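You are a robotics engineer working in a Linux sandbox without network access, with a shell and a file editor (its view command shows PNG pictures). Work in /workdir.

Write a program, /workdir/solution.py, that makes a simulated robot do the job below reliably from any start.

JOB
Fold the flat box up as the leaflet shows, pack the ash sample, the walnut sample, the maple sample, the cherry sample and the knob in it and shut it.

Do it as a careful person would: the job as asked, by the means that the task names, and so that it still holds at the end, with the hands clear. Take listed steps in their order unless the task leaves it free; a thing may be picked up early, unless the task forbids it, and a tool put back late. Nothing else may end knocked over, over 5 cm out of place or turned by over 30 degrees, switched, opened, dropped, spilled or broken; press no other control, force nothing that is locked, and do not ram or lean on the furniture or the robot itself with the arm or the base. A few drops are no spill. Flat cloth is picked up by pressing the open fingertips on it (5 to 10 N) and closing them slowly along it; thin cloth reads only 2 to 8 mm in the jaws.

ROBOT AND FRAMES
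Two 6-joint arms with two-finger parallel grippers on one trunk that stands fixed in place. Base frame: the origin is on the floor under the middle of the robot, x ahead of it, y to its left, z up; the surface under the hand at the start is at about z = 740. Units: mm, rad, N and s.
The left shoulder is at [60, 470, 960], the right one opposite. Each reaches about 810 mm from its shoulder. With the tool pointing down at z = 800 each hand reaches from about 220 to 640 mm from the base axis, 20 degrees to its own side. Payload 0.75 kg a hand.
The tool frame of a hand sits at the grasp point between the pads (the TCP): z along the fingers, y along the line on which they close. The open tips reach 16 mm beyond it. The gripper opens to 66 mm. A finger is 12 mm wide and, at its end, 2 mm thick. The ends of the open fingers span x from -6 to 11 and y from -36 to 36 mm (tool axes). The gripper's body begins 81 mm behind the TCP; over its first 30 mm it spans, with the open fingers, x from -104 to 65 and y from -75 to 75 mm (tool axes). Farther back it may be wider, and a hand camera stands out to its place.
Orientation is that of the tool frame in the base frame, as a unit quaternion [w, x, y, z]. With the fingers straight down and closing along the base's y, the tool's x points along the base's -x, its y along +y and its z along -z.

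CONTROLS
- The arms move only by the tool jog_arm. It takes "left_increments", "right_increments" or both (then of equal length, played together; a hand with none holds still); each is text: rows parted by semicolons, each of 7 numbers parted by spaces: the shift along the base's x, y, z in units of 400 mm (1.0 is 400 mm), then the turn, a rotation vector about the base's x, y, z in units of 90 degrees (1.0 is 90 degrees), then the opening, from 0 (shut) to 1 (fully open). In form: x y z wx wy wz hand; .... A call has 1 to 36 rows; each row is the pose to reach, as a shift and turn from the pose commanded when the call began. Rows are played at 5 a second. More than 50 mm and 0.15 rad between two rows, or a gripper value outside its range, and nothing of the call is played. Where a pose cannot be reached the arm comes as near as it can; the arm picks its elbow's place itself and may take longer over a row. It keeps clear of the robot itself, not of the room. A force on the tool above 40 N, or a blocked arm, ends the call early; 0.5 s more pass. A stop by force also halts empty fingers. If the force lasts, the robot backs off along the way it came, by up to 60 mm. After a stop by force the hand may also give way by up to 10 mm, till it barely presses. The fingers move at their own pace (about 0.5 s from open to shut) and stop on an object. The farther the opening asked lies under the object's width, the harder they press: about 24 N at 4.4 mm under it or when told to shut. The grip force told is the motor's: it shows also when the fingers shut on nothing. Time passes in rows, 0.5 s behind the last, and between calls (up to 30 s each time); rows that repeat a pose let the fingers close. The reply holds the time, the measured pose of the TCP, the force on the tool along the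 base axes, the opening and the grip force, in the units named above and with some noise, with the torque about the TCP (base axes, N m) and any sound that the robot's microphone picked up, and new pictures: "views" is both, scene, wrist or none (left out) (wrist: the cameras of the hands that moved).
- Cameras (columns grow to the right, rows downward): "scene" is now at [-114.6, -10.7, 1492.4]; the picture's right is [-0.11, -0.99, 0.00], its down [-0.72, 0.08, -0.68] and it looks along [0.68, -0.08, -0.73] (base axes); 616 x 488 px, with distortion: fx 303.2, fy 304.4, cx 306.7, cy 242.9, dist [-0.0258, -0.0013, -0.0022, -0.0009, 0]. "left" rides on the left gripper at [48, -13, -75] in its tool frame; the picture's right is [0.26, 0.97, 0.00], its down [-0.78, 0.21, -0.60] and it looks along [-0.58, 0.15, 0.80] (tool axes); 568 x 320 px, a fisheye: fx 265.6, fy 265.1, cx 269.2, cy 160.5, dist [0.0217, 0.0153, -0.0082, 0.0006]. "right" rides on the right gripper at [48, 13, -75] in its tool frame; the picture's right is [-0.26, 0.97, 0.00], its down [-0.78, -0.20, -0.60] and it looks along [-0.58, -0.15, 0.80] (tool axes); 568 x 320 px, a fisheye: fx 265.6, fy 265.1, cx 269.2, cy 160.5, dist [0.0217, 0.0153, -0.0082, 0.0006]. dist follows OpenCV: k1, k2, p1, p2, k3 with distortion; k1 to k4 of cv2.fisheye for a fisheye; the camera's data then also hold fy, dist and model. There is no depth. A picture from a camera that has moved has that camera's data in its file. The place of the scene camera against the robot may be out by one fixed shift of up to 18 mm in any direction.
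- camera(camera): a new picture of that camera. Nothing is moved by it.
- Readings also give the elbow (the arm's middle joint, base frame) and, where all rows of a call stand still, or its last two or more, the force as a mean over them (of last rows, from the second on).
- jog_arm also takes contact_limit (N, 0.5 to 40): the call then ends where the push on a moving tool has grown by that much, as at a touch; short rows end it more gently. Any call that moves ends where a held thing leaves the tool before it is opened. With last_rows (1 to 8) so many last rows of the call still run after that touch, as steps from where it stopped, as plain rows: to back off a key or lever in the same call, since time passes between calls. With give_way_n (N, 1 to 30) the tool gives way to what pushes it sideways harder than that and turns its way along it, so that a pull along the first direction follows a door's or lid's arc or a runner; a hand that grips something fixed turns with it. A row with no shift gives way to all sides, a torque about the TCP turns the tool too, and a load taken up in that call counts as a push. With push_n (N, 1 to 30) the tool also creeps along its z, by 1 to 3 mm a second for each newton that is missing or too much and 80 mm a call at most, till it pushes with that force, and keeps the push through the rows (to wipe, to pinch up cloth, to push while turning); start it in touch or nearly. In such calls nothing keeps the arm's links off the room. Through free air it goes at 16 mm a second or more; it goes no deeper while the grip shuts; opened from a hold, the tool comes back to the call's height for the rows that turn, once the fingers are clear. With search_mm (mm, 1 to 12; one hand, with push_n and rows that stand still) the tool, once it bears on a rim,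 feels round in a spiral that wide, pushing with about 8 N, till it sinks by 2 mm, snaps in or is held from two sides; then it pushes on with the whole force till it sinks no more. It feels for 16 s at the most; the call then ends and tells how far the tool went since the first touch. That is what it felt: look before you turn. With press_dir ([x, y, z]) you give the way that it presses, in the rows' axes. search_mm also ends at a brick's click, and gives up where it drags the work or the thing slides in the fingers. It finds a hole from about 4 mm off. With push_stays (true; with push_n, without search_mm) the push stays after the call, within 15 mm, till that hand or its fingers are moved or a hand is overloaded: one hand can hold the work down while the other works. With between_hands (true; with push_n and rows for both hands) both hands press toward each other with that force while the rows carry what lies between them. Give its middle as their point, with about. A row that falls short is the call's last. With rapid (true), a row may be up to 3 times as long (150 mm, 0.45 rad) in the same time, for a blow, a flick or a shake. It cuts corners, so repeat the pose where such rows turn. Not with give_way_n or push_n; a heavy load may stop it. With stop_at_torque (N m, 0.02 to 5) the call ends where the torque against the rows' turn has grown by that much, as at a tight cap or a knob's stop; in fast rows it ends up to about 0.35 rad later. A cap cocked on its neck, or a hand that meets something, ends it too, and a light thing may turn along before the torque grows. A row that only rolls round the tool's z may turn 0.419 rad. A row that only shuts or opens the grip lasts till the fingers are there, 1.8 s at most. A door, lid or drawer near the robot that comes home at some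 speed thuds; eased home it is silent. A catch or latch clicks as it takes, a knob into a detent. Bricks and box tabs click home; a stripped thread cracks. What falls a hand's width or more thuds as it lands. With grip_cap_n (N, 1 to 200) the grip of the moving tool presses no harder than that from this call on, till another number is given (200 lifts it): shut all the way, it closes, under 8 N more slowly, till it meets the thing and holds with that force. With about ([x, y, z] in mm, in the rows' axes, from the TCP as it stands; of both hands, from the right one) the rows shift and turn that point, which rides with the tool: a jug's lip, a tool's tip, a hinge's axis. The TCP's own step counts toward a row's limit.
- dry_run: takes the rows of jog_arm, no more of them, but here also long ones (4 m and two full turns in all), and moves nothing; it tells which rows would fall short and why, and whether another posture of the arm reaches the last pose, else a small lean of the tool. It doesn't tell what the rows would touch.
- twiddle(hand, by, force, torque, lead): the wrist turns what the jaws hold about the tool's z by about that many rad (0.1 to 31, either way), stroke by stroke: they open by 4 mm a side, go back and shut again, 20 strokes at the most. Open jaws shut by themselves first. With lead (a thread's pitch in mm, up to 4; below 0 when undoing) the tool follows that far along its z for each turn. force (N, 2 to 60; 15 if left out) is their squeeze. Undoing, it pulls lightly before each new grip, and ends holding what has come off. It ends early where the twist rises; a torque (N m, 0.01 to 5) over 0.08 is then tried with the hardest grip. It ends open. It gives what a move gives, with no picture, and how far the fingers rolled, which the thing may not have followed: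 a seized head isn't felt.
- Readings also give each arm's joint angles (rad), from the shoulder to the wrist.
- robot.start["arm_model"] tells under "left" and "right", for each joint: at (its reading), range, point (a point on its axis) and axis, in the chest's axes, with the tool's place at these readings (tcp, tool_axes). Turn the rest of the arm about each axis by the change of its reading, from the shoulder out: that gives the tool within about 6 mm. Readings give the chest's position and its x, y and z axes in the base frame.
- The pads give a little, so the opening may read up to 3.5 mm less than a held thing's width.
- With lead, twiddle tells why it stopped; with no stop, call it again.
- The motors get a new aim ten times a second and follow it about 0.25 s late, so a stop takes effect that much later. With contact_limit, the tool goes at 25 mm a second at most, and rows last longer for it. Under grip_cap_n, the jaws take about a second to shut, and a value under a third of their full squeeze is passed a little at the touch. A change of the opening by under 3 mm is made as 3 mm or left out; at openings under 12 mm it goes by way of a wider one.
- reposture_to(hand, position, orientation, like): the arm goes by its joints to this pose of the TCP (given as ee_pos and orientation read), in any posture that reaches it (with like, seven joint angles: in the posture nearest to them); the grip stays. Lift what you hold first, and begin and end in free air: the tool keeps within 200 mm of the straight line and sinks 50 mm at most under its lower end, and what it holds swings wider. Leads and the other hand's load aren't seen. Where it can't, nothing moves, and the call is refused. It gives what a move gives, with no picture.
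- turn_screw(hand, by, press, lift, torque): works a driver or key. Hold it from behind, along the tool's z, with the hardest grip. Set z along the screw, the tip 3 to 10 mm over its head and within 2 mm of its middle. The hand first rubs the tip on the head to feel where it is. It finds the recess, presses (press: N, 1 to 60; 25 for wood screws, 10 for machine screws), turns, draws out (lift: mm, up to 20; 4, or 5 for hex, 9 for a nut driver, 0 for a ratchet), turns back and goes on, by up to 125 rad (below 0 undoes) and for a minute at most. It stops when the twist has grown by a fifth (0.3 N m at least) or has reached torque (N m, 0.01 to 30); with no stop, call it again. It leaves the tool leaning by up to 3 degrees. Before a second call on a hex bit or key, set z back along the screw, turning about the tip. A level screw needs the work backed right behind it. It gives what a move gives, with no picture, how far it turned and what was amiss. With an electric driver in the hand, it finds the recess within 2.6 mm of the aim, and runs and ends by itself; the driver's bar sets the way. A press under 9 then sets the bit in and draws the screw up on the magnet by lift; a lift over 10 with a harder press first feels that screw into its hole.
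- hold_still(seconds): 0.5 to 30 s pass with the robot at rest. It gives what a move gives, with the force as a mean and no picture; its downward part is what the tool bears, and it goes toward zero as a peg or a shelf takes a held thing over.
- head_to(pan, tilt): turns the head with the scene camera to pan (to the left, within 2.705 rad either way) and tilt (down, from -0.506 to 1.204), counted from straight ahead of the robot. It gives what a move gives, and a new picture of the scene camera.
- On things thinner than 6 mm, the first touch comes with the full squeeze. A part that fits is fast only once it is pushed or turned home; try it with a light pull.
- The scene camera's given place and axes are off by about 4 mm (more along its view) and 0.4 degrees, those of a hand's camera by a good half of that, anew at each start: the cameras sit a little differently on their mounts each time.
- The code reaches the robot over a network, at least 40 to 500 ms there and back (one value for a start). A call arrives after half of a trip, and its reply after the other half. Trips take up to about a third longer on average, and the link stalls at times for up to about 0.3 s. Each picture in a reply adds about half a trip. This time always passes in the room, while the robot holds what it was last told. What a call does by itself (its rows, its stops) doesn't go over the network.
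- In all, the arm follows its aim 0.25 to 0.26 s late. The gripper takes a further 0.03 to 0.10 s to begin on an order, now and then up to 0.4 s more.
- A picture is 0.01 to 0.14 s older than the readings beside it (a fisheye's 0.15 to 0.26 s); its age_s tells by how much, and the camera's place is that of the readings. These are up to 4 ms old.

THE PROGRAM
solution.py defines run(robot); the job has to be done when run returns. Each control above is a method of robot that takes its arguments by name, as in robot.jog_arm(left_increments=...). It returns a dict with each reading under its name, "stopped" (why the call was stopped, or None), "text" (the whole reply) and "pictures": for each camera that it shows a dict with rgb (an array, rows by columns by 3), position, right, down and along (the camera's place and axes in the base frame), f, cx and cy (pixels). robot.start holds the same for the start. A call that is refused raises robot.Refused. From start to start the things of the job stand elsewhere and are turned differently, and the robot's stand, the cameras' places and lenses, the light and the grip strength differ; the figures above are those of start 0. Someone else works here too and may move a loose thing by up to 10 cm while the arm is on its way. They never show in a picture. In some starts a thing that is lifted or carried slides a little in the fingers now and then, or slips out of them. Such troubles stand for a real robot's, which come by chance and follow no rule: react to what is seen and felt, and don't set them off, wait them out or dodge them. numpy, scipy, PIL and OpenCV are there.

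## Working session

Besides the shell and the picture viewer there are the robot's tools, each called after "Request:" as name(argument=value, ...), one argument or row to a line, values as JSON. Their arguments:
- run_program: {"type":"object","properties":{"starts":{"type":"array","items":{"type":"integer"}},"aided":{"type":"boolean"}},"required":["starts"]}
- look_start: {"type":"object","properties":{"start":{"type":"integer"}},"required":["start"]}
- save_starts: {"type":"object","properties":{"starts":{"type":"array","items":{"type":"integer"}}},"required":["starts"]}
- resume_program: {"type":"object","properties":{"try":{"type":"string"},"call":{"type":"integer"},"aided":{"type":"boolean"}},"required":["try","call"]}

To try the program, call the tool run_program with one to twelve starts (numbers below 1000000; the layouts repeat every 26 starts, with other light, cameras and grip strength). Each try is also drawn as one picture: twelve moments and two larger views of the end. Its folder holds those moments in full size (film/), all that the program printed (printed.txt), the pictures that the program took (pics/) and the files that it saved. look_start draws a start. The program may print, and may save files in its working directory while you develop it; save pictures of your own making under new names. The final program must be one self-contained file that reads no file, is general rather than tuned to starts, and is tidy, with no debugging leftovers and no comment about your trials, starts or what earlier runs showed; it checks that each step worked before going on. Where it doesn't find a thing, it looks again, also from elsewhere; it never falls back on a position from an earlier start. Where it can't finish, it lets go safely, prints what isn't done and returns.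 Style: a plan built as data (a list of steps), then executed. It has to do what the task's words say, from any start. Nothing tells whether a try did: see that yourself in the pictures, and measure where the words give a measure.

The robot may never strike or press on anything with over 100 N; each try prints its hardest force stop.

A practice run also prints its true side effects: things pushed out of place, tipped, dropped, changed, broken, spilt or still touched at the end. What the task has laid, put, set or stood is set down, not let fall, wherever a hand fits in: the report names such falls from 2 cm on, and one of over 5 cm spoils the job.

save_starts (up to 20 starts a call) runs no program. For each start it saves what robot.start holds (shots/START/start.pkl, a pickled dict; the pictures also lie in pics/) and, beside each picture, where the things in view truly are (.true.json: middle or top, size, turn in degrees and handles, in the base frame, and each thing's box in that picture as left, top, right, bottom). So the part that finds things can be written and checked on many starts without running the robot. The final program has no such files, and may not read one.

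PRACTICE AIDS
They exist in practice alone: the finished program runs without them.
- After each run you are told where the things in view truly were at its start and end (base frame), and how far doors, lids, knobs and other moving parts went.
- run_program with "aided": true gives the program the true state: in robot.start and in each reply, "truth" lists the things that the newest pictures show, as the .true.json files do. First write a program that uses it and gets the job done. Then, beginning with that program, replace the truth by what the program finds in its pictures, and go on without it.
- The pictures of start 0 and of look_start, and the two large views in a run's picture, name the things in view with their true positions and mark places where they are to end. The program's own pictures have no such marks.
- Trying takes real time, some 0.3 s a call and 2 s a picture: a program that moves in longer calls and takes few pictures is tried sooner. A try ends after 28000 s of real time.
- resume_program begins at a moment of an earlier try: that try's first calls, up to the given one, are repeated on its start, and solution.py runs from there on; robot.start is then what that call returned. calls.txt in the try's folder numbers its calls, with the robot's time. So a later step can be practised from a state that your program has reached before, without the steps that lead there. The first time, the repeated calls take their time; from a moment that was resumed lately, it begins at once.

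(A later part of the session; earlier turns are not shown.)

Request:
run_program(
  starts=[0,12,18,8,3,14],
  aided=true,
)

```text
start 0: the program ran to its end; ended at 788 s after 380 calls; force stops 1, the hardest at 46 N; side effects: none; picture: runs/050_start0/film.png
truly, at the start (base frame, mm): flat box middle [487.0, -220.0, 741.0], turned 165.0 degrees; ash sample middle [352.0, 46.0, 749.0], turned -116.0 degrees; flat box inside top [486.0, -221.0, 743.0], turned 165.0 degrees; walnut sample middle [488.0, 50.0, 749.0], turned -113.0 degrees; maple sample middle [623.0, 78.0, 749.0], turned -93.0 degrees; cherry sample middle [423.0, 172.0, 749.0], turned -74.0 degrees; knob middle [562.0, 181.0, 754.0], turned -76.0 degrees; flat box right side middle [374.0, -190.0, 741.0], turned to 0.0 degrees (shut 90.0, open 0.0); flat box right front ear middle [403.0, -77.0, 741.0], turned to -0.0 degrees (shut 90.0, open 0.0); flat box right back ear middle [344.0, -303.0, 741.0], turned to 0.0 degrees (shut 90.0, open 0.0); flat box front wall middle [517.0, -106.0, 741.0], turned to -0.0 degrees (shut 90.0, open 0.0); flat box back wall middle [457.0, -333.0, 741.0], turned to -0.0 degrees (shut 90.0, open 0.0); flat box wall top middle [524.0, -78.0, 741.0], turned to -0.0 degrees (shut 90.0, open 0.0); flat box right lid wing middle [325.0, -418.0, 741.0], turned to 0.0 degrees (shut 90.0, open 0.0); flat box inner wall middle [531.0, -51.0, 741.0], turned to -0.0 degrees (shut 90.0, open 0.0); flat box lid middle [429.0, -442.0, 741.0], turned to 0.0 degrees (shut 90.0, open 0.0)
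truly, at the end (base frame, mm): flat box middle [416.0, 34.0, 742.0], turned 180.0 degrees; ash sample middle [399.0, 308.0, 749.0], turned -180.0 degrees; flat box inside top [416.0, 32.0, 743.0], turned 180.0 degrees; walnut sample middle [536.0, 308.0, 749.0], turned 180.0 degrees; maple sample middle [606.0, 306.0, 749.0], turned -180.0 degrees; cherry sample middle [330.0, 309.0, 749.0], turned 180.0 degrees; knob middle [467.0, 303.0, 754.0], turned -136.0 degrees; flat box lid flap middle [416.0, -303.0, 742.0], turned to 0.0 degrees (shut 90.0, open 0.0); flat box right lid wing middle [309.0, -199.0, 742.0], turned to 0.1 degrees (shut 90.0, open 0.0); flat box wall top middle [416.0, 163.0, 781.0], turned to 29.2 degrees (shut 90.0, open 0.0); flat box lid middle [416.0, -195.0, 741.0], turned to 0.0 degrees (shut 90.0, open 0.0); flat box inner wall middle [416.0, 143.0, 798.0], turned to 71.3 degrees (shut 90.0, open 0.0); flat box right front ear middle [352.0, 123.0, 768.0], turned to 88.5 degrees (shut 90.0, open 0.0); flat box front wall middle [416.0, 144.0, 759.0], turned to 44.3 degrees (shut 90.0, open 0.0); flat box left lid wing middle [523.0, -199.0, 742.0], turned to 0.1 degrees (shut 90.0, open 0.0); flat box left front ear middle [479.0, 123.0, 768.0], turned to 88.8 degrees (shut 90.0, open 0.0)
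truly, parts that move: flat box right side turns from 90 (shut) to 0 (open) degrees: 0 at the start, 0 to 156 on the way, 87.6 at the end; flat box right front ear turns from 90 (shut) to 0 (open) degrees: -0 at the start, -61.5 to 168.3 on the way, 88.5 at the end; flat box right back ear turns from 90 (shut) to 0 (open) degrees: 0 at the start, -61.4 to 168 on the way, 93.3 at the end; flat box front wall turns from 90 (shut) to 0 (open) degrees: -0 at the start, -0 to 91 on the way, 44.3 at the end; flat box back wall turns from 90 (shut) to 0 (open) degrees: -0 at the start, -0 to -0 on the way, -0 at the end; flat box wall top turns from 90 (shut) to 0 (open) degrees: -0 at the start, -0 to 55.8 on the way, 29.2 at the end; flat box right lid wing turns from 90 (shut) to 0 (open) degrees: 0 at the start, 0 to 0.1 on the way, 0.1 at the end; flat box inner wall turns from 90 (shut) to 0 (open) degrees: -0 at the start, -0 to 122.5 on the way, 71.3 at the end
roll the inner wall over the ears: the inner wall does not lie against the front wall
roll the inner wall over the ears: stopped in row 6 (left hand): the force on the tool passed its limit at 46 N (the readings are from after the stop)
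FAILED 9 roll the inner wall over the ears call 380 t 787.6 cpu 1 ns=88 nfe=88 fw=44 wt=29 iw=71 fs=88 ffe=89

start 12: the program ran to its end; ended at 536 s after 263 calls; force stops 0; side effects: none; picture: runs/050_start12/film.png
truly, at the start (base frame, mm): flat box middle [429.0, -241.0, 741.0], turned -172.0 degrees; ash sample middle [332.0, 71.0, 749.0], turned -96.0 degrees; flat box inside top [430.0, -243.0, 743.0], turned -172.0 degrees; walnut sample middle [492.0, 65.0, 749.0], turned -83.0 degrees; maple sample middle [575.0, -30.0, 749.0], turned -90.0 degrees; cherry sample middle [443.0, 161.0, 749.0], turned -76.0 degrees; knob middle [601.0, 134.0, 754.0], turned -80.0 degrees; flat box right front ear middle [297.0, -142.0, 741.0], turned to -0.0 degrees (shut 90.0, open 0.0); flat box front wall middle [413.0, -125.0, 741.0], turned to -0.0 degrees (shut 90.0, open 0.0); flat box wall top middle [409.0, -97.0, 741.0], turned to -0.0 degrees (shut 90.0, open 0.0); flat box right side middle [313.0, -258.0, 741.0], turned to 0.0 degrees (shut 90.0, open 0.0); flat box inner wall middle [405.0, -69.0, 741.0], turned to -0.0 degrees (shut 90.0, open 0.0); flat box left front ear middle [529.0, -109.0, 741.0], turned to -0.0 degrees (shut 90.0, open 0.0); flat box right back ear middle [330.0, -373.0, 741.0], turned to 0.0 degrees (shut 90.0, open 0.0); flat box left side middle [545.0, -225.0, 741.0], turned to 0.0 degrees (shut 90.0, open 0.0); flat box back wall middle [446.0, -357.0, 741.0], turned to -0.0 degrees (shut 90.0, open 0.0)
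truly, at the end (base frame, mm): flat box middle [429.0, -241.0, 741.0], turned -172.0 degrees; ash sample middle [325.0, 310.0, 749.0], turned -180.0 degrees; flat box inside top [430.0, -243.0, 743.0], turned -172.0 degrees; walnut sample middle [464.0, 304.0, 749.0], turned -180.0 degrees; maple sample middle [574.0, -35.0, 749.0], turned -89.0 degrees; cherry sample middle [396.0, 308.0, 749.0], turned -180.0 degrees; knob middle [533.0, 309.0, 754.0], turned -139.0 degrees; flat box right back ear middle [330.0, -373.0, 741.0], turned to 0.0 degrees (shut 90.0, open 0.0); flat box right side middle [313.0, -258.0, 741.0], turned to 0.0 degrees (shut 90.0, open 0.0); flat box back wall middle [446.0, -357.0, 741.0], turned to -0.0 degrees (shut 90.0, open 0.0); flat box right lid wing middle [356.0, -487.0, 741.0], turned to 0.0 degrees (shut 90.0, open 0.0); flat box lid middle [462.0, -468.0, 741.0], turned to 0.0 degrees (shut 90.0, open 0.0); flat box right front ear middle [297.0, -142.0, 741.0], turned to -0.0 degrees (shut 90.0, open 0.0); flat box front wall middle [413.0, -125.0, 741.0], turned to -0.0 degrees (shut 90.0, open 0.0); flat box left back ear middle [562.0, -340.0, 741.0], turned to 0.0 degrees (shut 90.0, open 0.0); flat box left side middle [545.0, -225.0, 741.0], turned to 0.0 degrees (shut 90.0, open 0.0)
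truly, parts that move: flat box right front ear turns from 90 (shut) to 0 (open) degrees: -0 at the start, -0 to -0 on the way, -0 at the end; flat box front wall turns from 90 (shut) to 0 (open) degrees: -0 at the start, -0 to -0 on the way, -0 at the end; flat box wall top turns from 90 (shut) to 0 (open) degrees: -0 at the start, -0 to -0 on the way, -0 at the end; flat box right side turns from 90 (shut) to 0 (open) degrees: 0 at the start, 0 to 0 on the way, 0 at the end; flat box inner wall turns from 90 (shut) to 0 (open) degrees: -0 at the start, -0 to -0 on the way, -0 at the end; flat box left front ear turns from 90 (shut) to 0 (open) degrees: -0 at the start, -0 to -0 on the way, -0 at the end; flat box right back ear turns from 90 (shut) to 0 (open) degrees: 0 at the start, 0 to 0 on the way, 0 at the end; flat box left side turns from 90 (shut) to 0 (open) degrees: 0 at the start, 0 to 0 on the way, 0 at the end
clear a place to fold: the table is not clear
clear a place to fold: the maple sample has moved
FAILED 1 clear a place to fold call 263 t 536.1 cpu 25

start 18: the program ran to its end; ended at 800 s after 417 calls; force stops 1, the hardest at 46 N; side effects: none; picture: runs/050_start18/film.png
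truly, at the start (base frame, mm): flat box middle [454.0, -186.0, 741.0], turned 146.0 degrees; ash sample middle [361.0, 77.0, 749.0], turned -79.0 degrees; flat box inside top [453.0, -188.0, 743.0], turned 146.0 degrees; walnut sample middle [504.0, 67.0, 749.0], turned -102.0 degrees; maple sample middle [622.0, 73.0, 749.0], turned -79.0 degrees; cherry sample middle [453.0, 178.0, 749.0], turned -112.0 degrees; knob middle [599.0, 180.0, 754.0], turned -113.0 degrees; flat box right side middle [357.0, -120.0, 741.0], turned to 0.0 degrees (shut 90.0, open 0.0); flat box right back ear middle [291.0, -217.0, 741.0], turned to 0.0 degrees (shut 90.0, open 0.0); flat box back wall middle [388.0, -283.0, 741.0], turned to -0.0 degrees (shut 90.0, open 0.0); flat box right front ear middle [423.0, -23.0, 741.0], turned to -0.0 degrees (shut 90.0, open 0.0); flat box front wall middle [519.0, -89.0, 741.0], turned to -0.0 degrees (shut 90.0, open 0.0); flat box left side middle [550.0, -252.0, 741.0], turned to 0.0 degrees (shut 90.0, open 0.0); flat box wall top middle [536.0, -65.0, 741.0], turned to -0.0 degrees (shut 90.0, open 0.0); flat box right lid wing middle [234.0, -318.0, 741.0], turned to 0.0 degrees (shut 90.0, open 0.0); flat box left back ear middle [485.0, -349.0, 741.0], turned to 0.0 degrees (shut 90.0, open 0.0)
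truly, at the end (base frame, mm): flat box middle [414.0, 40.0, 742.0], turned 180.0 degrees; ash sample middle [399.0, 310.0, 749.0], turned -180.0 degrees; flat box inside top [414.0, 39.0, 743.0], turned 180.0 degrees; walnut sample middle [464.0, 307.0, 749.0], turned 180.0 degrees; maple sample middle [603.0, 308.0, 749.0], turned 180.0 degrees; cherry sample middle [328.0, 305.0, 749.0], turned -180.0 degrees; knob middle [538.0, 300.0, 754.0], turned -176.0 degrees; flat box lid flap middle [412.0, -296.0, 742.0], turned to 0.0 degrees (shut 90.0, open 0.0); flat box right lid wing middle [306.0, -192.0, 742.0], turned to 0.1 degrees (shut 90.0, open 0.0); flat box wall top middle [415.0, 167.0, 783.0], turned to 31.2 degrees (shut 90.0, open 0.0); flat box inner wall middle [415.0, 147.0, 800.0], turned to 66.7 degrees (shut 90.0, open 0.0); flat box lid middle [413.0, -189.0, 741.0], turned to 0.0 degrees (shut 90.0, open 0.0); flat box right front ear middle [353.0, 129.0, 767.0], turned to 89.3 degrees (shut 90.0, open 0.0); flat box front wall middle [415.0, 149.0, 760.0], turned to 47.5 degrees (shut 90.0, open 0.0); flat box left lid wing middle [520.0, -193.0, 742.0], turned to 0.1 degrees (shut 90.0, open 0.0); flat box left front ear middle [478.0, 128.0, 769.0], turned to 90.4 degrees (shut 90.0, open 0.0)
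truly, parts that move: flat box right side turns from 90 (shut) to 0 (open) degrees: 0 at the start, 0 to 157.1 on the way, 89.9 at the end; flat box right back ear turns from 90 (shut) to 0 (open) degrees: 0 at the start, -65.4 to 168.5 on the way, 90.3 at the end; flat box back wall turns from 90 (shut) to 0 (open) degrees: -0 at the start, -0.1 to 0.1 on the way, -0 at the end; flat box right front ear turns from 90 (shut) to 0 (open) degrees: -0 at the start, -65.4 to 168.2 on the way, 89.3 at the end; flat box front wall turns from 90 (shut) to 0 (open) degrees: -0 at the start, -0 to 90.7 on the way, 47.5 at the end; flat box left side turns from 90 (shut) to 0 (open) degrees: 0 at the start, 0 to 157.8 on the way, 86.9 at the end; flat box wall top turns from 90 (shut) to 0 (open) degrees: -0 at the start, -0 to 58.5 on the way, 31.2 at the end; flat box right lid wing turns from 90 (shut) to 0 (open) degrees: 0 at the start, 0 to 0.1 on the way, 0.1 at the end
clear a place to fold: the left hand cannot reach [624.  72. 773.]
roll the inner wall over the ears: the inner wall does not lie against the front wall
roll the inner wall over the ears: stopped in row 6 (left hand): the force on the tool passed its limit at 46 N (the readings are from after the stop)
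FAILED 9 roll the inner wall over the ears call 417 t 799.8 cpu 1 ns=90 nfe=89 wt=31 iw=67

start 8: the program ran to its end; ended at 767 s after 431 calls; force stops 0; side effects: none; picture: runs/050_start8/film.png
truly, at the start (base frame, mm): flat box middle [376.0, -233.0, 741.0], turned -166.0 degrees; ash sample middle [301.0, 11.0, 749.0], turned -78.0 degrees; flat box inside top [376.0, -235.0, 743.0], turned -166.0 degrees; walnut sample middle [440.0, 32.0, 749.0], turned -87.0 degrees; maple sample middle [582.0, 37.0, 749.0], turned -114.0 degrees; cherry sample middle [416.0, 185.0, 749.0], turned -131.0 degrees; knob middle [579.0, 131.0, 754.0], turned -78.0 degrees; flat box front wall middle [348.0, -119.0, 741.0], turned to -0.0 degrees (shut 90.0, open 0.0); flat box wall top middle [341.0, -91.0, 741.0], turned to -0.0 degrees (shut 90.0, open 0.0); flat box left side middle [490.0, -206.0, 741.0], turned to 0.0 degrees (shut 90.0, open 0.0); flat box inner wall middle [335.0, -64.0, 741.0], turned to -0.0 degrees (shut 90.0, open 0.0); flat box right side middle [262.0, -261.0, 741.0], turned to 0.0 degrees (shut 90.0, open 0.0); flat box left front ear middle [462.0, -92.0, 741.0], turned to -0.0 degrees (shut 90.0, open 0.0); flat box right front ear middle [234.0, -147.0, 741.0], turned to -0.0 degrees (shut 90.0, open 0.0); flat box back wall middle [403.0, -347.0, 741.0], turned to -0.0 degrees (shut 90.0, open 0.0); flat box left back ear middle [517.0, -319.0, 741.0], turned to 0.0 degrees (shut 90.0, open 0.0)
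truly, at the end (base frame, mm): flat box middle [409.0, 34.0, 741.0], turned -179.0 degrees; ash sample middle [401.0, 304.0, 749.0], turned 180.0 degrees; flat box inside top [409.0, 32.0, 743.0], turned -179.0 degrees; walnut sample middle [466.0, 307.0, 749.0], turned 180.0 degrees; maple sample middle [606.0, 303.0, 749.0], turned 180.0 degrees; cherry sample middle [330.0, 302.0, 749.0], turned 180.0 degrees; knob middle [538.0, 300.0, 754.0], turned -134.0 degrees; flat box lid flap middle [413.0, -303.0, 742.0], turned to 0.0 degrees (shut 90.0, open 0.0); flat box inner wall middle [407.0, 207.0, 751.0], turned to 14.9 degrees (shut 90.0, open 0.0); flat box right lid wing middle [305.0, -200.0, 742.0], turned to 0.1 degrees (shut 90.0, open 0.0); flat box lid middle [412.0, -195.0, 741.0], turned to -0.0 degrees (shut 90.0, open 0.0); flat box wall top middle [407.0, 180.0, 742.0], turned to 5.8 degrees (shut 90.0, open 0.0); flat box right front ear middle [344.0, 122.0, 769.0], turned to 89.7 degrees (shut 90.0, open 0.0); flat box front wall middle [408.0, 151.0, 742.0], turned to 0.1 degrees (shut 90.0, open 0.0); flat box left front ear middle [472.0, 122.0, 769.0], turned to 91.5 degrees (shut 90.0, open 0.0); flat box left lid wing middle [519.0, -197.0, 742.0], turned to 0.1 degrees (shut 90.0, open 0.0)
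truly, parts that move: flat box front wall turns from 90 (shut) to 0 (open) degrees: -0 at the start, -0 to 3.1 on the way, 0.1 at the end; flat box wall top turns from 90 (shut) to 0 (open) degrees: -0 at the start, -0.5 to 18 on the way, 5.8 at the end; flat box left side turns from 90 (shut) to 0 (open) degrees: 0 at the start, 0 to 159.8 on the way, 85.8 at the end; flat box inner wall turns from 90 (shut) to 0 (open) degrees: -0 at the start, -0 to 41.7 on the way, 14.9 at the end; flat box right side turns from 90 (shut) to 0 (open) degrees: 0 at the start, 0 to 157.1 on the way, 86.1 at the end; flat box left front ear turns from 90 (shut) to 0 (open) degrees: -0 at the start, -74 to 170.4 on the way, 91.5 at the end; flat box right front ear turns from 90 (shut) to 0 (open) degrees: -0 at the start, -65.7 to 168.4 on the way, 89.7 at the end; flat box back wall turns from 90 (shut) to 0 (open) degrees: -0 at the start, -0 to 0.1 on the way, -0 at the end
fold the far side: the far side stands at 30 degrees
raise the front wall: the front wall stands at 3 degrees
raise the front wall: the edge of the card slips off the finger
FAILED 8 raise the front wall call 431 t 766.5 cpu 3

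start 3: the program ran to its end; ended at 1118 s after 560 calls; force stops 0; side effects: none; picture: runs/050_start3/film.png
truly, at the start (base frame, mm): flat box middle [401.0, -197.0, 741.0], turned 171.0 degrees; ash sample middle [341.0, 65.0, 749.0], turned -78.0 degrees; flat box inside top [401.0, -198.0, 743.0], turned 171.0 degrees; walnut sample middle [474.0, 66.0, 749.0], turned -88.0 degrees; maple sample middle [572.0, 39.0, 749.0], turned -123.0 degrees; cherry sample middle [439.0, 189.0, 749.0], turned -123.0 degrees; knob middle [536.0, 127.0, 754.0], turned -94.0 degrees; flat box right front ear middle [304.0, -62.0, 741.0], turned to -0.0 degrees (shut 90.0, open 0.0); flat box right side middle [286.0, -178.0, 741.0], turned to 0.0 degrees (shut 90.0, open 0.0); flat box front wall middle [420.0, -81.0, 741.0], turned to -0.0 degrees (shut 90.0, open 0.0); flat box wall top middle [424.0, -52.0, 741.0], turned to -0.0 degrees (shut 90.0, open 0.0); flat box inner wall middle [429.0, -24.0, 741.0], turned to -0.0 degrees (shut 90.0, open 0.0); flat box right back ear middle [267.0, -293.0, 741.0], turned to 0.0 degrees (shut 90.0, open 0.0); flat box back wall middle [383.0, -312.0, 741.0], turned to -0.0 degrees (shut 90.0, open 0.0); flat box left front ear middle [535.0, -99.0, 741.0], turned to -0.0 degrees (shut 90.0, open 0.0); flat box left side middle [517.0, -215.0, 741.0], turned to 0.0 degrees (shut 90.0, open 0.0)
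truly, at the end (base frame, mm): flat box middle [445.0, 64.0, 741.0], turned 158.0 degrees; ash sample middle [516.0, 180.0, 749.0], turned -151.0 degrees; flat box inside top [444.0, 63.0, 743.0], turned 158.0 degrees; walnut sample middle [502.0, 294.0, 749.0], turned -154.0 degrees; maple sample middle [604.0, 304.0, 749.0], turned -180.0 degrees; cherry sample middle [329.0, 303.0, 749.0], turned -180.0 degrees; knob middle [542.0, 305.0, 754.0], turned -92.0 degrees; flat box lid flap middle [343.0, -185.0, 888.0], turned to 73.1 degrees (shut 90.0, open 0.0); flat box lid middle [366.0, -127.0, 817.0], turned to 7.3 degrees (shut 90.0, open 0.0); flat box left lid wing middle [450.0, -151.0, 835.0], turned to 89.8 degrees (shut 90.0, open 0.0); flat box right lid wing middle [291.0, -86.0, 835.0], turned to 95.0 degrees (shut 90.0, open 0.0); flat box wall top middle [478.0, 146.0, 793.0], turned to 86.5 degrees (shut 90.0, open 0.0); flat box right side middle [360.0, 99.0, 767.0], turned to 90.4 degrees (shut 90.0, open 0.0); flat box front wall middle [480.0, 149.0, 767.0], turned to 89.5 degrees (shut 90.0, open 0.0); flat box inner wall middle [477.0, 143.0, 768.0], turned to 92.7 degrees (shut 90.0, open 0.0); flat box back wall middle [402.0, -41.0, 754.0], turned to 28.7 degrees (shut 90.0, open 0.0)
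truly, parts that move: flat box right front ear turns from 90 (shut) to 0 (open) degrees: -0 at the start, -65.8 to 168.2 on the way, 89.6 at the end; flat box right side turns from 90 (shut) to 0 (open) degrees: 0 at the start, 0 to 157.2 on the way, 90.4 at the end; flat box front wall turns from 90 (shut) to 0 (open) degrees: -0 at the start, -0 to 90.6 on the way, 89.5 at the end; flat box wall top turns from 90 (shut) to 0 (open) degrees: -0 at the start, -0 to 98.3 on the way, 86.5 at the end; flat box inner wall turns from 90 (shut) to 0 (open) degrees: -0 at the start, -1.1 to 109.5 on the way, 92.7 at the end; flat box right back ear turns from 90 (shut) to 0 (open) degrees: 0 at the start, -65.8 to 172 on the way, 94.2 at the end; flat box back wall turns from 90 (shut) to 0 (open) degrees: -0 at the start, -6.9 to 28.7 on the way, 28.7 at the end; flat box left front ear turns from 90 (shut) to 0 (open) degrees: -0 at the start, -73.9 to 170.1 on the way, 89.6 at the end
clear a place to fold: the fingers do not get past the maple sample
pack the ash sample: the ash sample could not be gripped where it lay
pack the ash sample: the box has moved
FAILED 16 pack the ash sample call 560 t 1117.8 cpu 3 bw=29 lid=7

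start 14: the program ran to its end; ended at 890 s after 432 calls; force stops 1, the hardest at 48 N; side effects: none; picture: runs/050_start14/film.png
truly, at the start (base frame, mm): flat box middle [443.0, -174.0, 741.0], turned 142.0 degrees; ash sample middle [380.0, 96.0, 749.0], turned -89.0 degrees; flat box inside top [442.0, -175.0, 743.0], turned 142.0 degrees; walnut sample middle [485.0, 74.0, 749.0], turned -91.0 degrees; maple sample middle [638.0, 95.0, 749.0], turned -98.0 degrees; cherry sample middle [457.0, 169.0, 749.0], turned -83.0 degrees; knob middle [580.0, 175.0, 754.0], turned -56.0 degrees; flat box right side middle [351.0, -102.0, 741.0], turned to 0.0 degrees (shut 90.0, open 0.0); flat box right back ear middle [279.0, -194.0, 741.0], turned to 0.0 degrees (shut 90.0, open 0.0); flat box back wall middle [371.0, -266.0, 741.0], turned to -0.0 degrees (shut 90.0, open 0.0); flat box right front ear middle [423.0, -9.0, 741.0], turned to -0.0 degrees (shut 90.0, open 0.0); flat box front wall middle [515.0, -82.0, 741.0], turned to -0.0 degrees (shut 90.0, open 0.0); flat box right lid wing middle [215.0, -291.0, 741.0], turned to 0.0 degrees (shut 90.0, open 0.0); flat box wall top middle [533.0, -59.0, 741.0], turned to -0.0 degrees (shut 90.0, open 0.0); flat box lid middle [302.0, -355.0, 741.0], turned to -0.0 degrees (shut 90.0, open 0.0); flat box left side middle [535.0, -246.0, 741.0], turned to 0.0 degrees (shut 90.0, open 0.0)
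truly, at the end (base frame, mm): flat box middle [410.0, 36.0, 742.0], turned -180.0 degrees; ash sample middle [328.0, 304.0, 749.0], turned 180.0 degrees; flat box inside top [410.0, 34.0, 743.0], turned -180.0 degrees; walnut sample middle [464.0, 304.0, 749.0], turned 180.0 degrees; maple sample middle [601.0, 303.0, 749.0], turned 179.0 degrees; cherry sample middle [396.0, 305.0, 749.0], turned 179.0 degrees; knob middle [534.0, 299.0, 754.0], turned -118.0 degrees; flat box lid flap middle [411.0, -301.0, 742.0], turned to 0.0 degrees (shut 90.0, open 0.0); flat box right lid wing middle [304.0, -197.0, 742.0], turned to 0.1 degrees (shut 90.0, open 0.0); flat box inner wall middle [410.0, 148.0, 807.0], turned to 65.3 degrees (shut 90.0, open 0.0); flat box wall top middle [410.0, 161.0, 784.0], turned to 10.9 degrees (shut 90.0, open 0.0); flat box lid middle [411.0, -193.0, 741.0], turned to 0.0 degrees (shut 90.0, open 0.0); flat box front wall middle [410.0, 144.0, 761.0], turned to 51.1 degrees (shut 90.0, open 0.0); flat box right front ear middle [348.0, 124.0, 768.0], turned to 90.6 degrees (shut 90.0, open 0.0); flat box left lid wing middle [518.0, -196.0, 742.0], turned to 0.1 degrees (shut 90.0, open 0.0); flat box left front ear middle [474.0, 123.0, 768.0], turned to 92.7 degrees (shut 90.0, open 0.0)
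truly, parts that move: flat box right side turns from 90 (shut) to 0 (open) degrees: 0 at the start, 0 to 158.2 on the way, 88.9 at the end; flat box right back ear turns from 90 (shut) to 0 (open) degrees: 0 at the start, -68.9 to 168.1 on the way, 93.3 at the end; flat box back wall turns from 90 (shut) to 0 (open) degrees: -0 at the start, -0.1 to 0.1 on the way, -0 at the end; flat box right front ear turns from 90 (shut) to 0 (open) degrees: -0 at the start, -68.9 to 169.8 on the way, 90.6 at the end; flat box front wall turns from 90 (shut) to 0 (open) degrees: -0 at the start, -0 to 90.6 on the way, 51.1 at the end; flat box right lid wing turns from 90 (shut) to 0 (open) degrees: 0 at the start, 0 to 0.2 on the way, 0.1 at the end; flat box wall top turns from 90 (shut) to 0 (open) degrees: -0 at the start, -0 to 25.3 on the way, 10.9 at the end; flat box lid turns from 90 (shut) to 0 (open) degrees: -0 at the start, -0 to -0 on the way, 0 at the end
roll the inner wall over the ears: the inner wall does not lie against the front wall
roll the inner wall over the ears: stopped in row 6 (left hand): the force on the tool passed its limit at 48 N (the readings are from after the stop)
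FAILED 9 roll the inner wall over the ears call 432 t 890.2 cpu 1 ns=89 fw=51 iw=65
```

```bash
cd /workdir && cat > lg.sh <<'E'
#!/bin/sh
# lg.sh RUN FROM TO : log lines of steps FROM..TO, holder readings dropped
awk -v a=$2 -v b=$3 'BEGIN{k=-1} {L[n++]=$0} /^(OK|FAILED) /{k=$2; if(k>=a&&k<=b) for(i=0;i<n;i++) print L[i]; n=0} END{if(k<b) for(i=0;i<n;i++) print L[i]}' runs/$1/log.txt | sed -E 's/ +/ /g; s/\[ /[/g; s/ \]/]/g; s/([0-9])\.([] ])/\1\2/g' | cut -c1-${W:-130}
E
chmod +x lg.sh; for s in 0 14; do echo == $s; ./lg.sh 050_start$s 8 9 | sed -E 's/r\[[-0-9. ]*\] d\[[-0-9. ]*\] g0//' | head -42 | tail -36; done
```

```text
== 0
 316 l[-1 163.8 11.3] d[-1 0.8 -2.8] g66  wt=3 iw=2 
 317 l[-1.2 162.3 18.7] d[-1.2 1.6 -3.4] g66  wt=7 iw=7 
 318 l[-1.4 159.9 25.9] d[-1.4 2.9 -3.7] g66  wt=11 iw=11 
 319 l[-1.1 153.1 34.9] d[-1.1 0.8 -1.5] g66  fw=-0 wt=21 iw=19 
 320 l[-1.4 143.2 44.4] d[-1.4 -3.3 1.9] g66  iw=34 
 321 l[0.4 171.8 4.2] d[0.4 -1.2 1] g66  wt=6 iw=12 
 lift321 squeeze 7 rest 11 hinge [0 144 0.9] wt=6 iw=12
 322 l[-2.9 160.5 4.1] d[-2.9 -3.6 1] g66  
 323 l[-2.6 157.1 13.7] d[-2.6 -3.5 -0.8] g66  wt=10 iw=18 
 324 l[-5.8 138.9 26.1] d[-5.8 -17.2 3.4] g66  fw=5 wt=20 iw=31 
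 325 l[-8.1 134.1 29.7] d[-8.1 -16.2 -0.4] g66  fw=10 
 326 l[-8.6 130.5 34.6] d[-8.6 -12.7 -1.8] g66  fw=14 
 327 l[-6.3 115.7 63.9] d[-6.3 -7.1 -3.3] g66  fw=33 wt=18 iw=25 
 328 l[-4.2 86.4 88.2] d[-4.2 -5.2 -1.2] g51  fw=62 wt=16 iw=22 
 329 l[-4.2 51.9 89.9] d[-4.2 -3.3 0] g30  fw=91 
 330 l[-4.2 33.1 65.1] d[-4.2 -4 -1.1] g30  nfe=96 wt=45 iw=33 ffe=98 
 331 l[1.4 145.1 133.3] d[1.4 0.3 -1.4] g30  fw=49 wt=20 iw=15 ffe=91 
 look333 l [413.5 36.8 -0.9] err[-0.5 0.6 0] fit[190 50]/[3 3] fw 47/49 wt 31/20 iw 8/15
OK 8 raise the front wall call 333 t 679.1 cpu 2 nfe=96 fw=49 wt=20 iw=15
 334 l[-0.2 198.3 123.8] d[-0.2 0.7 -1.5] g66 nfe=91 
 look336 l [413.2 36.4 -0.9] err[-0.9 0.1 0.1] fit[197 0]/[1 0] wt 30/20 iw 7/15
 337 l[1.6 196.9 67] d[1.6 -0.7 1.6] g66 
 339 l[-3.4 71.8 46.9] d[-3.4 -3.1 -0.4] g51 nfe=97 fw=91 wt=54 iw=48 ffe=99 
 340 l[-1.7 76.2 22.7] d[-1.7 -2.3 -1.9] g51 nfe=93 iw=79 ffe=93 
 341 l[-4 80.9 10.9] d[-4 -4.4 -3.1] g51 nfe=89 fw=88 iw=89 ffe=89 
 342 l[-6.2 72.7 4.5] d[-6.2 -0.3 -6.5] g40 wt=49 iw=86 
 STOP 343 stopped in row 4 (left hand): the held thing left the tool; the commanded pose is now the measured one
 344 l[-5.4 76.3 1.5] d[-5.4 -0.7 -7.5] g33 wt=42 iw=105 
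 345 l[-5.4 79 1.2] d[-5.4 -2 -5.8] g26 iw=115 fs=87 
 346 l[-5.2 79.5 1.3] d[-5.2 -5.5 -4.7] g24 fw=90 wt=39 iw=120 
 347 l[-6.3 80 1.2] d[-6.3 -7.8 -4.8] g23 wt=36 iw=122 
 348 l[-6.4 80 1.2] d[-6.4 -7.8 -4.8] g23 
 349 l[1.2 69.3 13] d[1.2 -2.7 5] g61 fw=75 wt=29 iw=72 
 350 l[1.3 68.5 82.1] d[1.3 -3.5 4.1] g60 fw=52 [413.1 35.4 -0.4]
roll the inner wall over the ears: the inner wall does not lie against the front wall
 351 l[2.3 67.1 185.2] d[1.5 -3.9 3.1] g66 ns=87 
== 14
 367 l[0.1 164.6 5.3] d[0.1 -0 -4.2] g66  
 368 l[0.1 164.5 11.2] d[0.1 0.8 -3.8] g66  fw=3 wt=2 
 369 l[0.1 163.3 19.5] d[0.1 2 -3.5] g66  wt=6 iw=6 
 370 l[0.4 160.5 27.3] d[0.4 2.8 -3.2] g66  wt=11 iw=11 
 371 l[0.2 154.7 35.1] d[0.2 1.9 -2.2] g66  fw=-0 wt=18 iw=20 
 372 l[0.2 147.3 43.4] d[0.2 0.2 0] g66  iw=32 
 373 l[-0.4 135.9 51] d[-0.4 -4.5 2.5] g66  iw=48 
 374 l[1.2 170.9 4.6] d[1.2 -2.8 0.6] g66  wt=5 iw=16 
 lift374 squeeze 7 rest 18 hinge [0 144.6 1.8] wt=5 iw=16
 375 l[-3 159 5.4] d[-3 -4.3 0] g66  
 376 l[-2.6 157.1 10.5] d[-2.6 -4.1 -0.5] g66  iw=23 
 377 l[-5.3 138.3 20.1] d[-5.3 -18.5 0.8] g66  fw=2 wt=15 iw=40 
 378 l[-6.1 133.1 26] d[-6.1 -17.8 -0.6] g66  fw=6 
 379 l[-6.8 130.6 29.9] d[-6.8 -13.2 -3] g66  fw=10 
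 380 l[-4.3 115.2 63.6] d[-4.3 -7.6 -3.6] g66  fw=29 iw=37 
 381 l[-3.3 87.1 88.3] d[-3.3 -4.5 -1] g51  fw=57 iw=34 
 382 l[-2.7 50.8 89.3] d[-2.7 -4.4 -0.6] g30  fw=88 wt=13 
 383 l[-2.7 34.6 64] d[-2.7 -2.5 -2.2] g30  fw=91 wt=25 iw=61 
 384 l[1.2 143.8 133.4] d[1.2 -1.1 -1.3] g30  fw=49 wt=10 iw=29 
 look386 l [412.2 41 -0.5] err[-0.7 0 0.2] fit[201 71]/[2 5] fw 45/49 wt 33/10 iw 9/29
OK 8 raise the front wall call 386 t 781.8 cpu 2 fw=49 wt=10 iw=29
 387 l[0.7 193.8 122.6] d[0.7 -3.9 -2.8] g66 
 look389 l [411.7 40.5 -0.6] err[-1.2 -0.2 0] fit[210 11]/[3 0] wt 33/10 iw 9/29
 390 l[-0.2 197.4 66.9] d[-0.2 -0.2 1.6] g66 
 392 l[-0.3 74.5 47.8] d[-0.3 -0.4 0.5] g50 fw=91 wt=24 iw=81 
 393 l[-1.6 78.2 21.9] d[-1.6 -0.3 -2.6] g50 nfe=89 fw=87 wt=21 iw=109 
 394 l[-2.9 80.8 12.2] d[-2.9 -4.4 -1.7] g51 wt=19 iw=113 
 395 l[-3 75.8 5.8] d[-3 2.8 -5.2] g39 fw=84 wt=15 iw=110 
 396 l[-2.8 76 5.7] d[-2.8 -1 -3.3] g38 
 397 l[-2.5 75.9 5.8] d[-2.5 -5.1 -1.2] g38 ffe=91 
 398 l[-2.6 76.1 5.8] d[-2.6 -8.9 -0.2] g38 fw=82 iw=112 
 399 l[-2.5 76.7 6.1] d[-2.5 -11.1 0.1] g38 ffe=90 
 400 l[-2.6 77 6.1] d[-2.6 -10.7 0.1] g38 
 401 l[1.9 75.9 7] d[1.9 3.9 -1] g60 fw=70 wt=11 iw=66 
 402 l[1.6 74.2 76.3] d[1.6 2.2 -1.7] g60 fw=57 
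roll the inner wall over the ears: the inner wall does not lie against the front wall
```

```bash
cd /workdir && echo == 8;  ./lg.sh 050_start8 8 8 | sed -E 's/r\[[-0-9. ]*\] d\[[-0-9. ]*\] g0//' | head -24; echo == 3; ./lg.sh 050_start3 14 16 | head -60
```

```text
== 8
 352 l[1 173.6 45] d[1 3.1 -1.8] g66 
 look354 l [412.9 41.2 -0] err[1.4 0.6 -0.2] fit[237 33]/[1 2] nfe 95/90
 355 l[1.6 173.4 12.3] d[1.6 2.8 -1.4] g66 
 356 l[-0.1 170.5 7.3] d[-0.1 -0 1.6] g66 
 357 l[-1.3 165.1 3.8] d[-1.3 -0.4 2] g66  
 358 l[-1.5 164.8 4] d[-1.5 -0.4 -1.3] g66  
 359 l[-1.9 164.7 5] d[-1.9 -0.2 -4.9] g66  
 360 l[-1.6 164.2 11.7] d[-1.6 0.2 -3.7] g66  fw=3 wt=2 
 361 l[-1.6 163.1 19.2] d[-1.6 1.6 -4.2] g66  wt=6 iw=6 
 362 l[-1.7 158.6 29.6] d[-1.7 0.8 -1.3] g66  fw=1 wt=14 iw=14 
 363 l[-1.7 151.8 39] d[-1.7 -1.2 1.2] g66  wt=18 iw=25 
 364 l[-2.1 140.9 48.8] d[-2.1 -6.3 4.9] g66  iw=42 
 365 l[-1.4 163.5 6.5] d[-1.4 -10.3 2] g66  wt=-0 iw=0 
 lift365 squeeze 7 rest 14 hinge [0 144.8 2.3] 
 366 l[-11.5 138.9 8.3] d[-11.5 -25.5 3.9] g66  
 367 l[-14.1 131.5 15.2] d[-14.1 -29.9 1.8] g66  wt=3 iw=9 
 368 l[-14.4 126.6 23.3] d[-14.4 -30.4 1.7] g66  
 369 l[-15.7 121.6 29] d[-15.7 -29.5 -0] g66  
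 370 l[-12.4 121.9 35] d[-12.4 -22.2 -0.3] g66  
 371 l[-7.6 108 69] d[-7.6 -14.8 1.8] g66  
 372 l[-9.5 79.5 90.3] d[-9.5 -12.1 0.9] g50  
 373 l[-9.1 42 92.3] d[-9.1 -13.2 2.4] g30  
 374 l[-7.4 32.4 61.4] d[-7.4 -4.7 -4.9] g30  
 375 l[-2.1 142.1 134.2] d[-2.1 -2.7 -0.5] g30  
== 3
 486 r[-81.5 -446.7 162.9] d[3.4 4.6 1.4] g66 
 487 l[-104.4 201.8 162.6] d[-2.2 -4.4 3.7] g66 [422.3 124.7 -1.7]
 look488 [424.6 130.1 -1.4] err[-0.1 0.6 0.1] fit[272]/[0] nfe 95/90
 489 l[-3 9.2 67.6] d[-3 -0.8 -5.4] g66 
 look491 l [424.3 130.8 -1.4] err[-0.6 1.4 0] fit[249 132]/[0 0] nfe 95/90
 492 l[-2.2 9.1 15] d[-2.2 -0.9 -2] g66 
 493 l[-0.7 9.2 10.6] d[-0.7 -0.8 1.6] g66 
 494 l[-2.2 10.7 4.2] d[-2.2 0.7 -0.8] g66 
 495 r[-77.7 -324.9 60.1] d[-13.3 -3.7 -5.6] g40 
 look497 r [425.2 130.7 -1.5] err[0.4 1.2 -0] fit[213 64]/[0 11] nfe 95/90
 498 r[-27.4 -316.6 18.4] d[-5.4 0.9 -5.1] g2 [422.6 126.2 -1.4]
 499 r[-21.1 -166.1 218.9] d[0.9 11.6 2.1] g2 lid=18 flap=65 [424.6 132.1 0.1]
 500 r[-64.9 -264.2 176.9] d[-0.5 4.9 -2.8] g50 flap=73 [424.5 127.9 0.1]
 501 r[-83.5 -457.4 159.8] d[-0.7 -2.6 -1.6] g66 bw=17 
 look503 r [426.6 133.4 0.1] err[-0.4 0.8 -0.2] fit[214 9]/[0 1] bw 19/17 lid 5/18 nfe 95/90
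OK 14 lift the lid call 503 t 990.2 cpu 1 bw=17 lid=18 flap=73
 504 l[-94.7 200.1 163.3] d[3.3 -2.6 4.4] g66 lid=8 
 look505 [426.8 133.2 0.3] err[0.1 0.3 0.1] fit[249]/[1] nfe 95/90
 506 l[-3.3 85.5 91.5] d[-3.3 -2.5 -3.5] g40 
 look508 l [426.3 133.2 0.3] err[-0.6 0.4 -0] fit[240 30]/[0 0] nfe 95/90
 509 l[-3.3 88.5 24.1] d[-3.3 0.5 -0.9] g9 iw=93 
 510 l[1.1 92.8 24.3] d[1.1 4.8 -0.7] g9 [421.2 119.2 -0.7]
 511 l[-1.1 87 87.6] d[-1.1 -1 -2.4] g33 wt=86 [419.4 114.4 -0.9]
 512 l[-91.3 212.5 163.5] d[2.4 -1.8 4.5] g66 
 look513 [421.6 120 -0.5] err[-0.2 0.8 0.2] fit[247]/[0] nfe 95/90
 514 l[-2.4 11.5 67.6] d[-2.4 1.5 -5.4] g66 
 look516 l [421.3 120.5 -0.6] err[-0.6 1.3 0.1] fit[224 118]/[1 4] nfe 95/90
 517 l[-0.4 10 17.1] d[-0.4 -0 0.1] g66 
 518 l[-1.4 10.4 9.4] d[-1.4 0.4 0.3] g66 
 519 l[-0.7 11.1 4.5] d[-0.7 1.1 -0.6] g66 
 520 r[-12.2 -390.7 79.4] d[-12.2 3.3 -6.6] g50 
 look522 r [422.8 121.1 -0.5] err[0.9 2 0.2] fit[211 8]/[0 0] nfe 95/90
 523 r[-4.7 -354.7 33.8] d[-4.7 -0.7 -2.2] g50 
 524 r[8.8 -62.4 198.2] d[8.8 0.3 -7.7] g50 lid=22 
 525 r[-1.3 -346.1 55.5] d[-1.3 -0.9 -1] g50 
 look526 [421.9 120.6 -0.8] err[0.3 1.2 -0.1] fit[216]/[0] bw 32/16 lid 6/22 nfe 95/90
OK 15 raise the back wall call 526 t 1042.5 cpu 2 wt=86 iw=93 lid=22
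 527 r[-79 -444.9 167.5] d[6.5 -1.3 6.1] g66 
 528 l[-95 212.3 161.6] d[1.7 -1.7 2.6] g66 lid=8 
 look529 [421.3 120.7 -0.6] err[0.1 1.2 0] fit[253]/[0] bw 31/16 nfe 95/90
 look530 [421.5 120.8 -0.6] err[0.3 1.3 0] fit[254]/[0] bw 30/16 nfe 95/90
 532 l[-13.1 -24.9 85.5] d[-2.5 -2.3 -2.5] g66 
 534 l[-0.9 0.6 29.2] d[-0.9 0.6 -0.8] g24 
 535 l[-0.1 0.9 23] d[-0.1 0.9 1] g24 
 536 l[-0.2 -0.3 17.5] d[-0.2 -0.3 -0.5] g24 
 537 l[2.4 -5 16.8] d[2.6 -4.6 -1.2] g25 [444.6 64.6 -22.2]
 538 l[2.9 -4.8 16.9] d[3.1 -4.5 -1.1] g25 
 539 l[3.3 -4.4 16.8] d[3.4 -4 -1.2] g25 
 540 l[3.4 -3.9 16.8] d[3.6 -3.6 -1.2] g24 
 541 l[2.9 -3.6 16.9] d[3.1 -3.2 -1.1] g25 
 542 l[5 -7.1 78] d[2.1 -3.5 -10] g24 
pack the ash sample: the ash sample could not be gripped where it lay
 543 l[94.3 55.8 168.4] d[-0.6 -5.9 -9.6] g38 
 544 r[-75.5 -448.3 266.8] d[4.6 -1.8 -0.8] g66 
 545 l[-92.6 213.1 163.4] d[3.1 -1 4.4] g66 
 546 r[-89.4 -443.2 157.3] d[-3.1 0.3 -4.1] g66 
 549 l[-93.8 215.4 160.1] d[1.8 1.3 1.2] g66 bw=29 
 550 r[-83.4 -440.5 160.4] d[2.9 3 -1.1] g66 
 look551 [448 70.3 -22.2] err[0.4 1.2 -0.1] fit[223]/[14] nfe 95/90
pack the ash sample: the box has moved
```

```bash
cd /workdir && echo == 12; ./lg.sh 050_start12 1 1 | sed -n '/^ 1[01][0-9] /,$p' | sed -n '10,34p'; echo == 3; ./lg.sh 050_start3 1 1 | grep -B6 -A1 "do not get"; echo == 8; ./lg.sh 050_start8 4 4 | sed -E 's/l\[[-0-9. ]*\] d\[[-0-9. ]*\] g(39|40|41)//' | grep -B24 "stands at"
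```

```text
== 12
 109 l[-23.1 576.3 167.6] d[0.7 -0.9 3.5] g66 
 112 l[-20 9.4 59.2] d[-7.9 -2.2 -10.3] g66 
 sight113 maple sample [581.4 -33.2 -0.5] before[2.5 -1.1 0 0 0] after[4 -1.3 -0.5 0 0] fit[54]/[0]
 114 l[-0.7 1.3 33.7] d[-0.7 1.3 -1.1] g24 
 115 l[-0 0.1 26] d[-0 0.1 -0.8] g24 
 116 l[1.6 -1.6 25.5] d[1.6 -1.6 2.6] g24 
 117 l[-4.4 9.9 7.7] d[-6 11.4 -15.1] g24 
 118 l[-6.4 9.9 8] d[-8 11.5 -14.8] g24 
 119 l[-9.3 0.5 7.9] d[-10.9 2.1 -14.9] g24 
 120 l[-6.4 0.9 9.9] d[-8 2.5 -13] g24 
 121 l[-5.7 1.1 10.9] d[-7.3 2.7 -11.9] g24 
 122 l[-3.7 2.5 92.4] d[2 1.4 -0.4] g24 
 123 l[-20 574.9 169.3] d[3.6 -2.2 5.2] g66 
 126 l[-15.6 13.2 61.2] d[-3 1.1 -8.8] g66 
 sight127 maple sample [581.6 -33.9 -0.4] before[2.5 2.9 0 0 0] after[4.1 -1 -0.4 0 0] fit[55]/[0]
 128 l[-0.1 0.6 32] d[-0.1 0.6 -2.7] g24 
 129 l[0 -1.4 28.5] d[0 -1.4 1.8] g24 
 130 l[1.3 -0.6 25.3] d[1.3 -0.6 2.6] g24 
 131 l[-7.6 12.7 7.4] d[-8.9 13.4 -15.3] g24 
 132 l[-6.1 8.8 10.2] d[-7.4 9.5 -12.5] g24 
 133 l[-2 0.9 16.2] d[-3.3 1.6 -6.4] g24 
 134 l[-3.3 0 15.7] d[-4.5 0.6 -7] g24 
 135 l[-3.4 -0.3 15.8] d[-4.7 0.3 -6.9] g24 
 136 l[-3.8 1.4 92.8] d[-0.4 1.8 0.1] g24 
 137 l[-21.2 578.5 168.7] d[2.2 1.3 4.6] g66 
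== 3
 101 l[-1.2 -2.8 7.4] d[-1.2 -2.8 -3.6] g38 
 102 l[0.2 -2.3 54.6] d[0.2 -2.3 -2.4] g38 
 103 l[-157.3 507.3 163.5] d[1 -1.9 4.5] g66 
 106 l[-26.6 -5.5 55.4] d[-4 -5.5 -11] g62 
 108 l[-1.3 3.4 22.2] d[-1.3 3.4 -2.8] g62 
 109 l[4.2 3.5 16.8] d[4.2 3.5 6.8] g62 
clear a place to fold: the fingers do not get past the maple sample
 110 l[113.8 268.8 109.3] d[-2.5 -1.4 -2.5] g65 
== 8
 239  r[108.2 10.1 6.4] d[-0.1 5.4 0.3] g66 fs=2 
 240  r[107.9 10.1 9.8] d[-0.2 5.5 -0.7] g66 fs=6 
 241  r[106.7 9.5 13.9] d[-0.5 4.8 -1.8] g66 fs=10 
 242  r[105 8.3 19.2] d[0.1 3.7 -4] g66 fs=17 
 243  r[102.2 7.5 26.3] d[0.7 2.8 -4] g66 fs=25 [376.6 -74.4 -5.3]
 244  r[65.2 24.8 27.3] d[-31.8 20.2 -9.6] g66 fs=6 
 245  r[123.3 2.2 6.6] d[6.3 -2.4 1.1] g66 
 lift245 squeeze 7 rest 7 hinge [91 5 1.9] fs=6 ns=89
 246  r[106.1 12 6.6] d[-2.7 7.4 1.2] g66 fs=9 
 247  r[102.9 12 18.9] d[-2.1 7.3 -0.7] g66 fs=23 
 248  r[97.9 11.5 27.7] d[-2.8 6.9 0.2] g66 fs=34 
 249  r[92.6 11.6 34.3] d[-2.5 6.9 -0.2] g66 fs=44 
 250  r[85.6 11.5 40.5] d[-3 7 -0.1] g66 fs=55 
 251  r[89.3 1.9 44.2] d[6.1 -2.5 -1.6] g63 fs=52 
 252  r[73.7 10.1 47.8] d[-4.5 5.7 -2.4] g49 fs=26 
 253  r[73.6 7.4 51] d[0.5 3 -1] g39 
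 254  r[64.4 8.6 49.5] d[-1.3 4 -1.1] g29 
 255  r[57.3 5.3 45] d[2.7 0.7 -1.4] g29 
 256  r[47.9 5.1 37.7] d[3 0.6 -1.9] g29 
 257  r[41 6.2 29] d[3.6 1.7 -1.3] g29 
 258  r[37.6 5.5 24] d[3.2 0.9 -0.8] g29 
 bent258 157 torque 113 F[-0.8 0 -1.9] fs=26
 259  r[87.5 3.2 104.2] d[4.5 -1.2 -1.9] g61 
 look262 lr [375.2 -71.8 -5.7] err[1 -0.3 -0.1] fit[241 42 44]/[3 0 21] fs 30/26 ffe -31/0 fbe -3/0
fold the far side: the far side stands at 30 degrees
```

```bash
cd /workdir && echo == 3; ./lg.sh 050_start3 11 13 | grep -v '^ [0-9]' ; echo; ./lg.sh 050_start18 2 2 | sed -n '1,200p' | grep -E "look|\]$" | cut -c1-150 | head -24
```

```text
== 3
 look360 [410.7 40 -0.3] err[-0.2 -0.3 -0.1] fit[263]/[3] nfe 95/90
 look363 l [410.2 40.2 -0.3] err[-0.8 -0.1 -0.1] fit[245 29]/[4 0] nfe 95/90
 look368 [423 121.7 -0.5] err[-0.5 0.1 0] fit[266]/[0] nfe 95/90
 look371 l [422.9 122.3 -0.5] err[-0.9 0.8 0.1] fit[209 41]/[1 2] nfe 95/90
 look377 r [424.6 121.9 -0.5] err[0.9 0.2 0] fit[195 66]/[1 5] nfe 95/90
 lift387 squeeze 7 rest 13 hinge [87.1 -215 2.4] fs=90 fw=12
 bent400 172 torque 163 F[-0.6 0 -4] fw=171
 look404 lr [425.5 122.2 -1.4] err[-0.3 0 0.1] fit[196 21 55]/[2 0 0] nfe 95/90 fw 90/90
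OK 11 fold the far wing call 404 t 797.4 cpu 2 fw=90
 look407 [424.5 125.1 -1.6] err[-0.3 0 0.1] fit[263]/[3] nfe 95/90
 look410 l [424.4 125.4 -1.6] err[-0.4 0.3 0] fit[228 42]/[0 3] nfe 95/90
 look416 r [424.4 125.1 -1.6] err[-0.3 -0.2 -0] fit[166 45]/[1 2] nfe 95/90
 lift427 squeeze 7 rest 15 hinge [-87.6 -215 2.4] nw=2
 bent441 171 torque 69 F[0.5 0 -3.3] nw=170
 look445 lr [426.1 126.1 -1.8] err[-0.7 -0.3 0.1] fit[191 25 65]/[0 4 1] nw 96/95 nfe 95/90
OK 12 fold the near wing call 445 t 873.4 cpu 1 nw=95
 look448 [426.1 126.7 -1.7] err[-0.3 0.1 0] fit[280]/[0] nfe 95/90
 look451 l [426.4 126.7 -1.8] err[-0.1 0.1 -0] fit[247 33]/[2 2] nfe 95/90
 look457 r [426.6 125.6 -1.7] err[-0.2 -1.1 -0] fit[203 42]/[0 2] nfe 95/90
 lift468 squeeze 7 rest 15 hinge [0 -317.2 2.1] flap=14
 bent481 162 torque 110 F[0 1.1 -2.9] flap=163
 look485 lr [425.6 127.4 -1.3] err[-0.3 -0 0] fit[205 24 28]/[0 0 3] flap 85/86 nfe 95/90
OK 13 fold the flap call 485 t 945.6 cpu 1 flap=86

 157 r[-0.2 -60.1 2.6] d[0.7 1 -0.4] g66 [465.2 -56.4 -22.8]
 173 l[-6 111.3 2.9] d[-5.1 -3.7 -1] g9 r[3.8 -177.3 1.5] d[6.6 -4.7 -1.5] g11 [449.1 -57.2 -4.9]
 176 l[-6.9 112.5 3.1] d[-5.9 -2.5 -0.8] g9 r[0.5 -176.8 1.5] d[3.3 -4.2 -1.5] g10 [447.3 -57 -5.3]
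 194 l[-1.1 115.5 2.2] d[-1.3 -0.3 -0.8] g10 r[-0.1 -172.2 1.8] d[2.2 -0.6 -1.2] g10 [439 -54.6 -1.2]
 230 l[46.4 20.3 6.7] d[1 0.8 -0.3] g65 r[-38.6 6.7 27.9] d[-1.2 2.2 5.3] g31 ns=148 nbe=-31 nfe=-31 [438.6 -52.8 -0.9]
 look236 lr [439.4 -53.4 -1] err[0.3 0.5 -0.1] fit[247 93 92]/[1 6 6] ns 89/89 nfe -31/-31 nbe -30/-31
```

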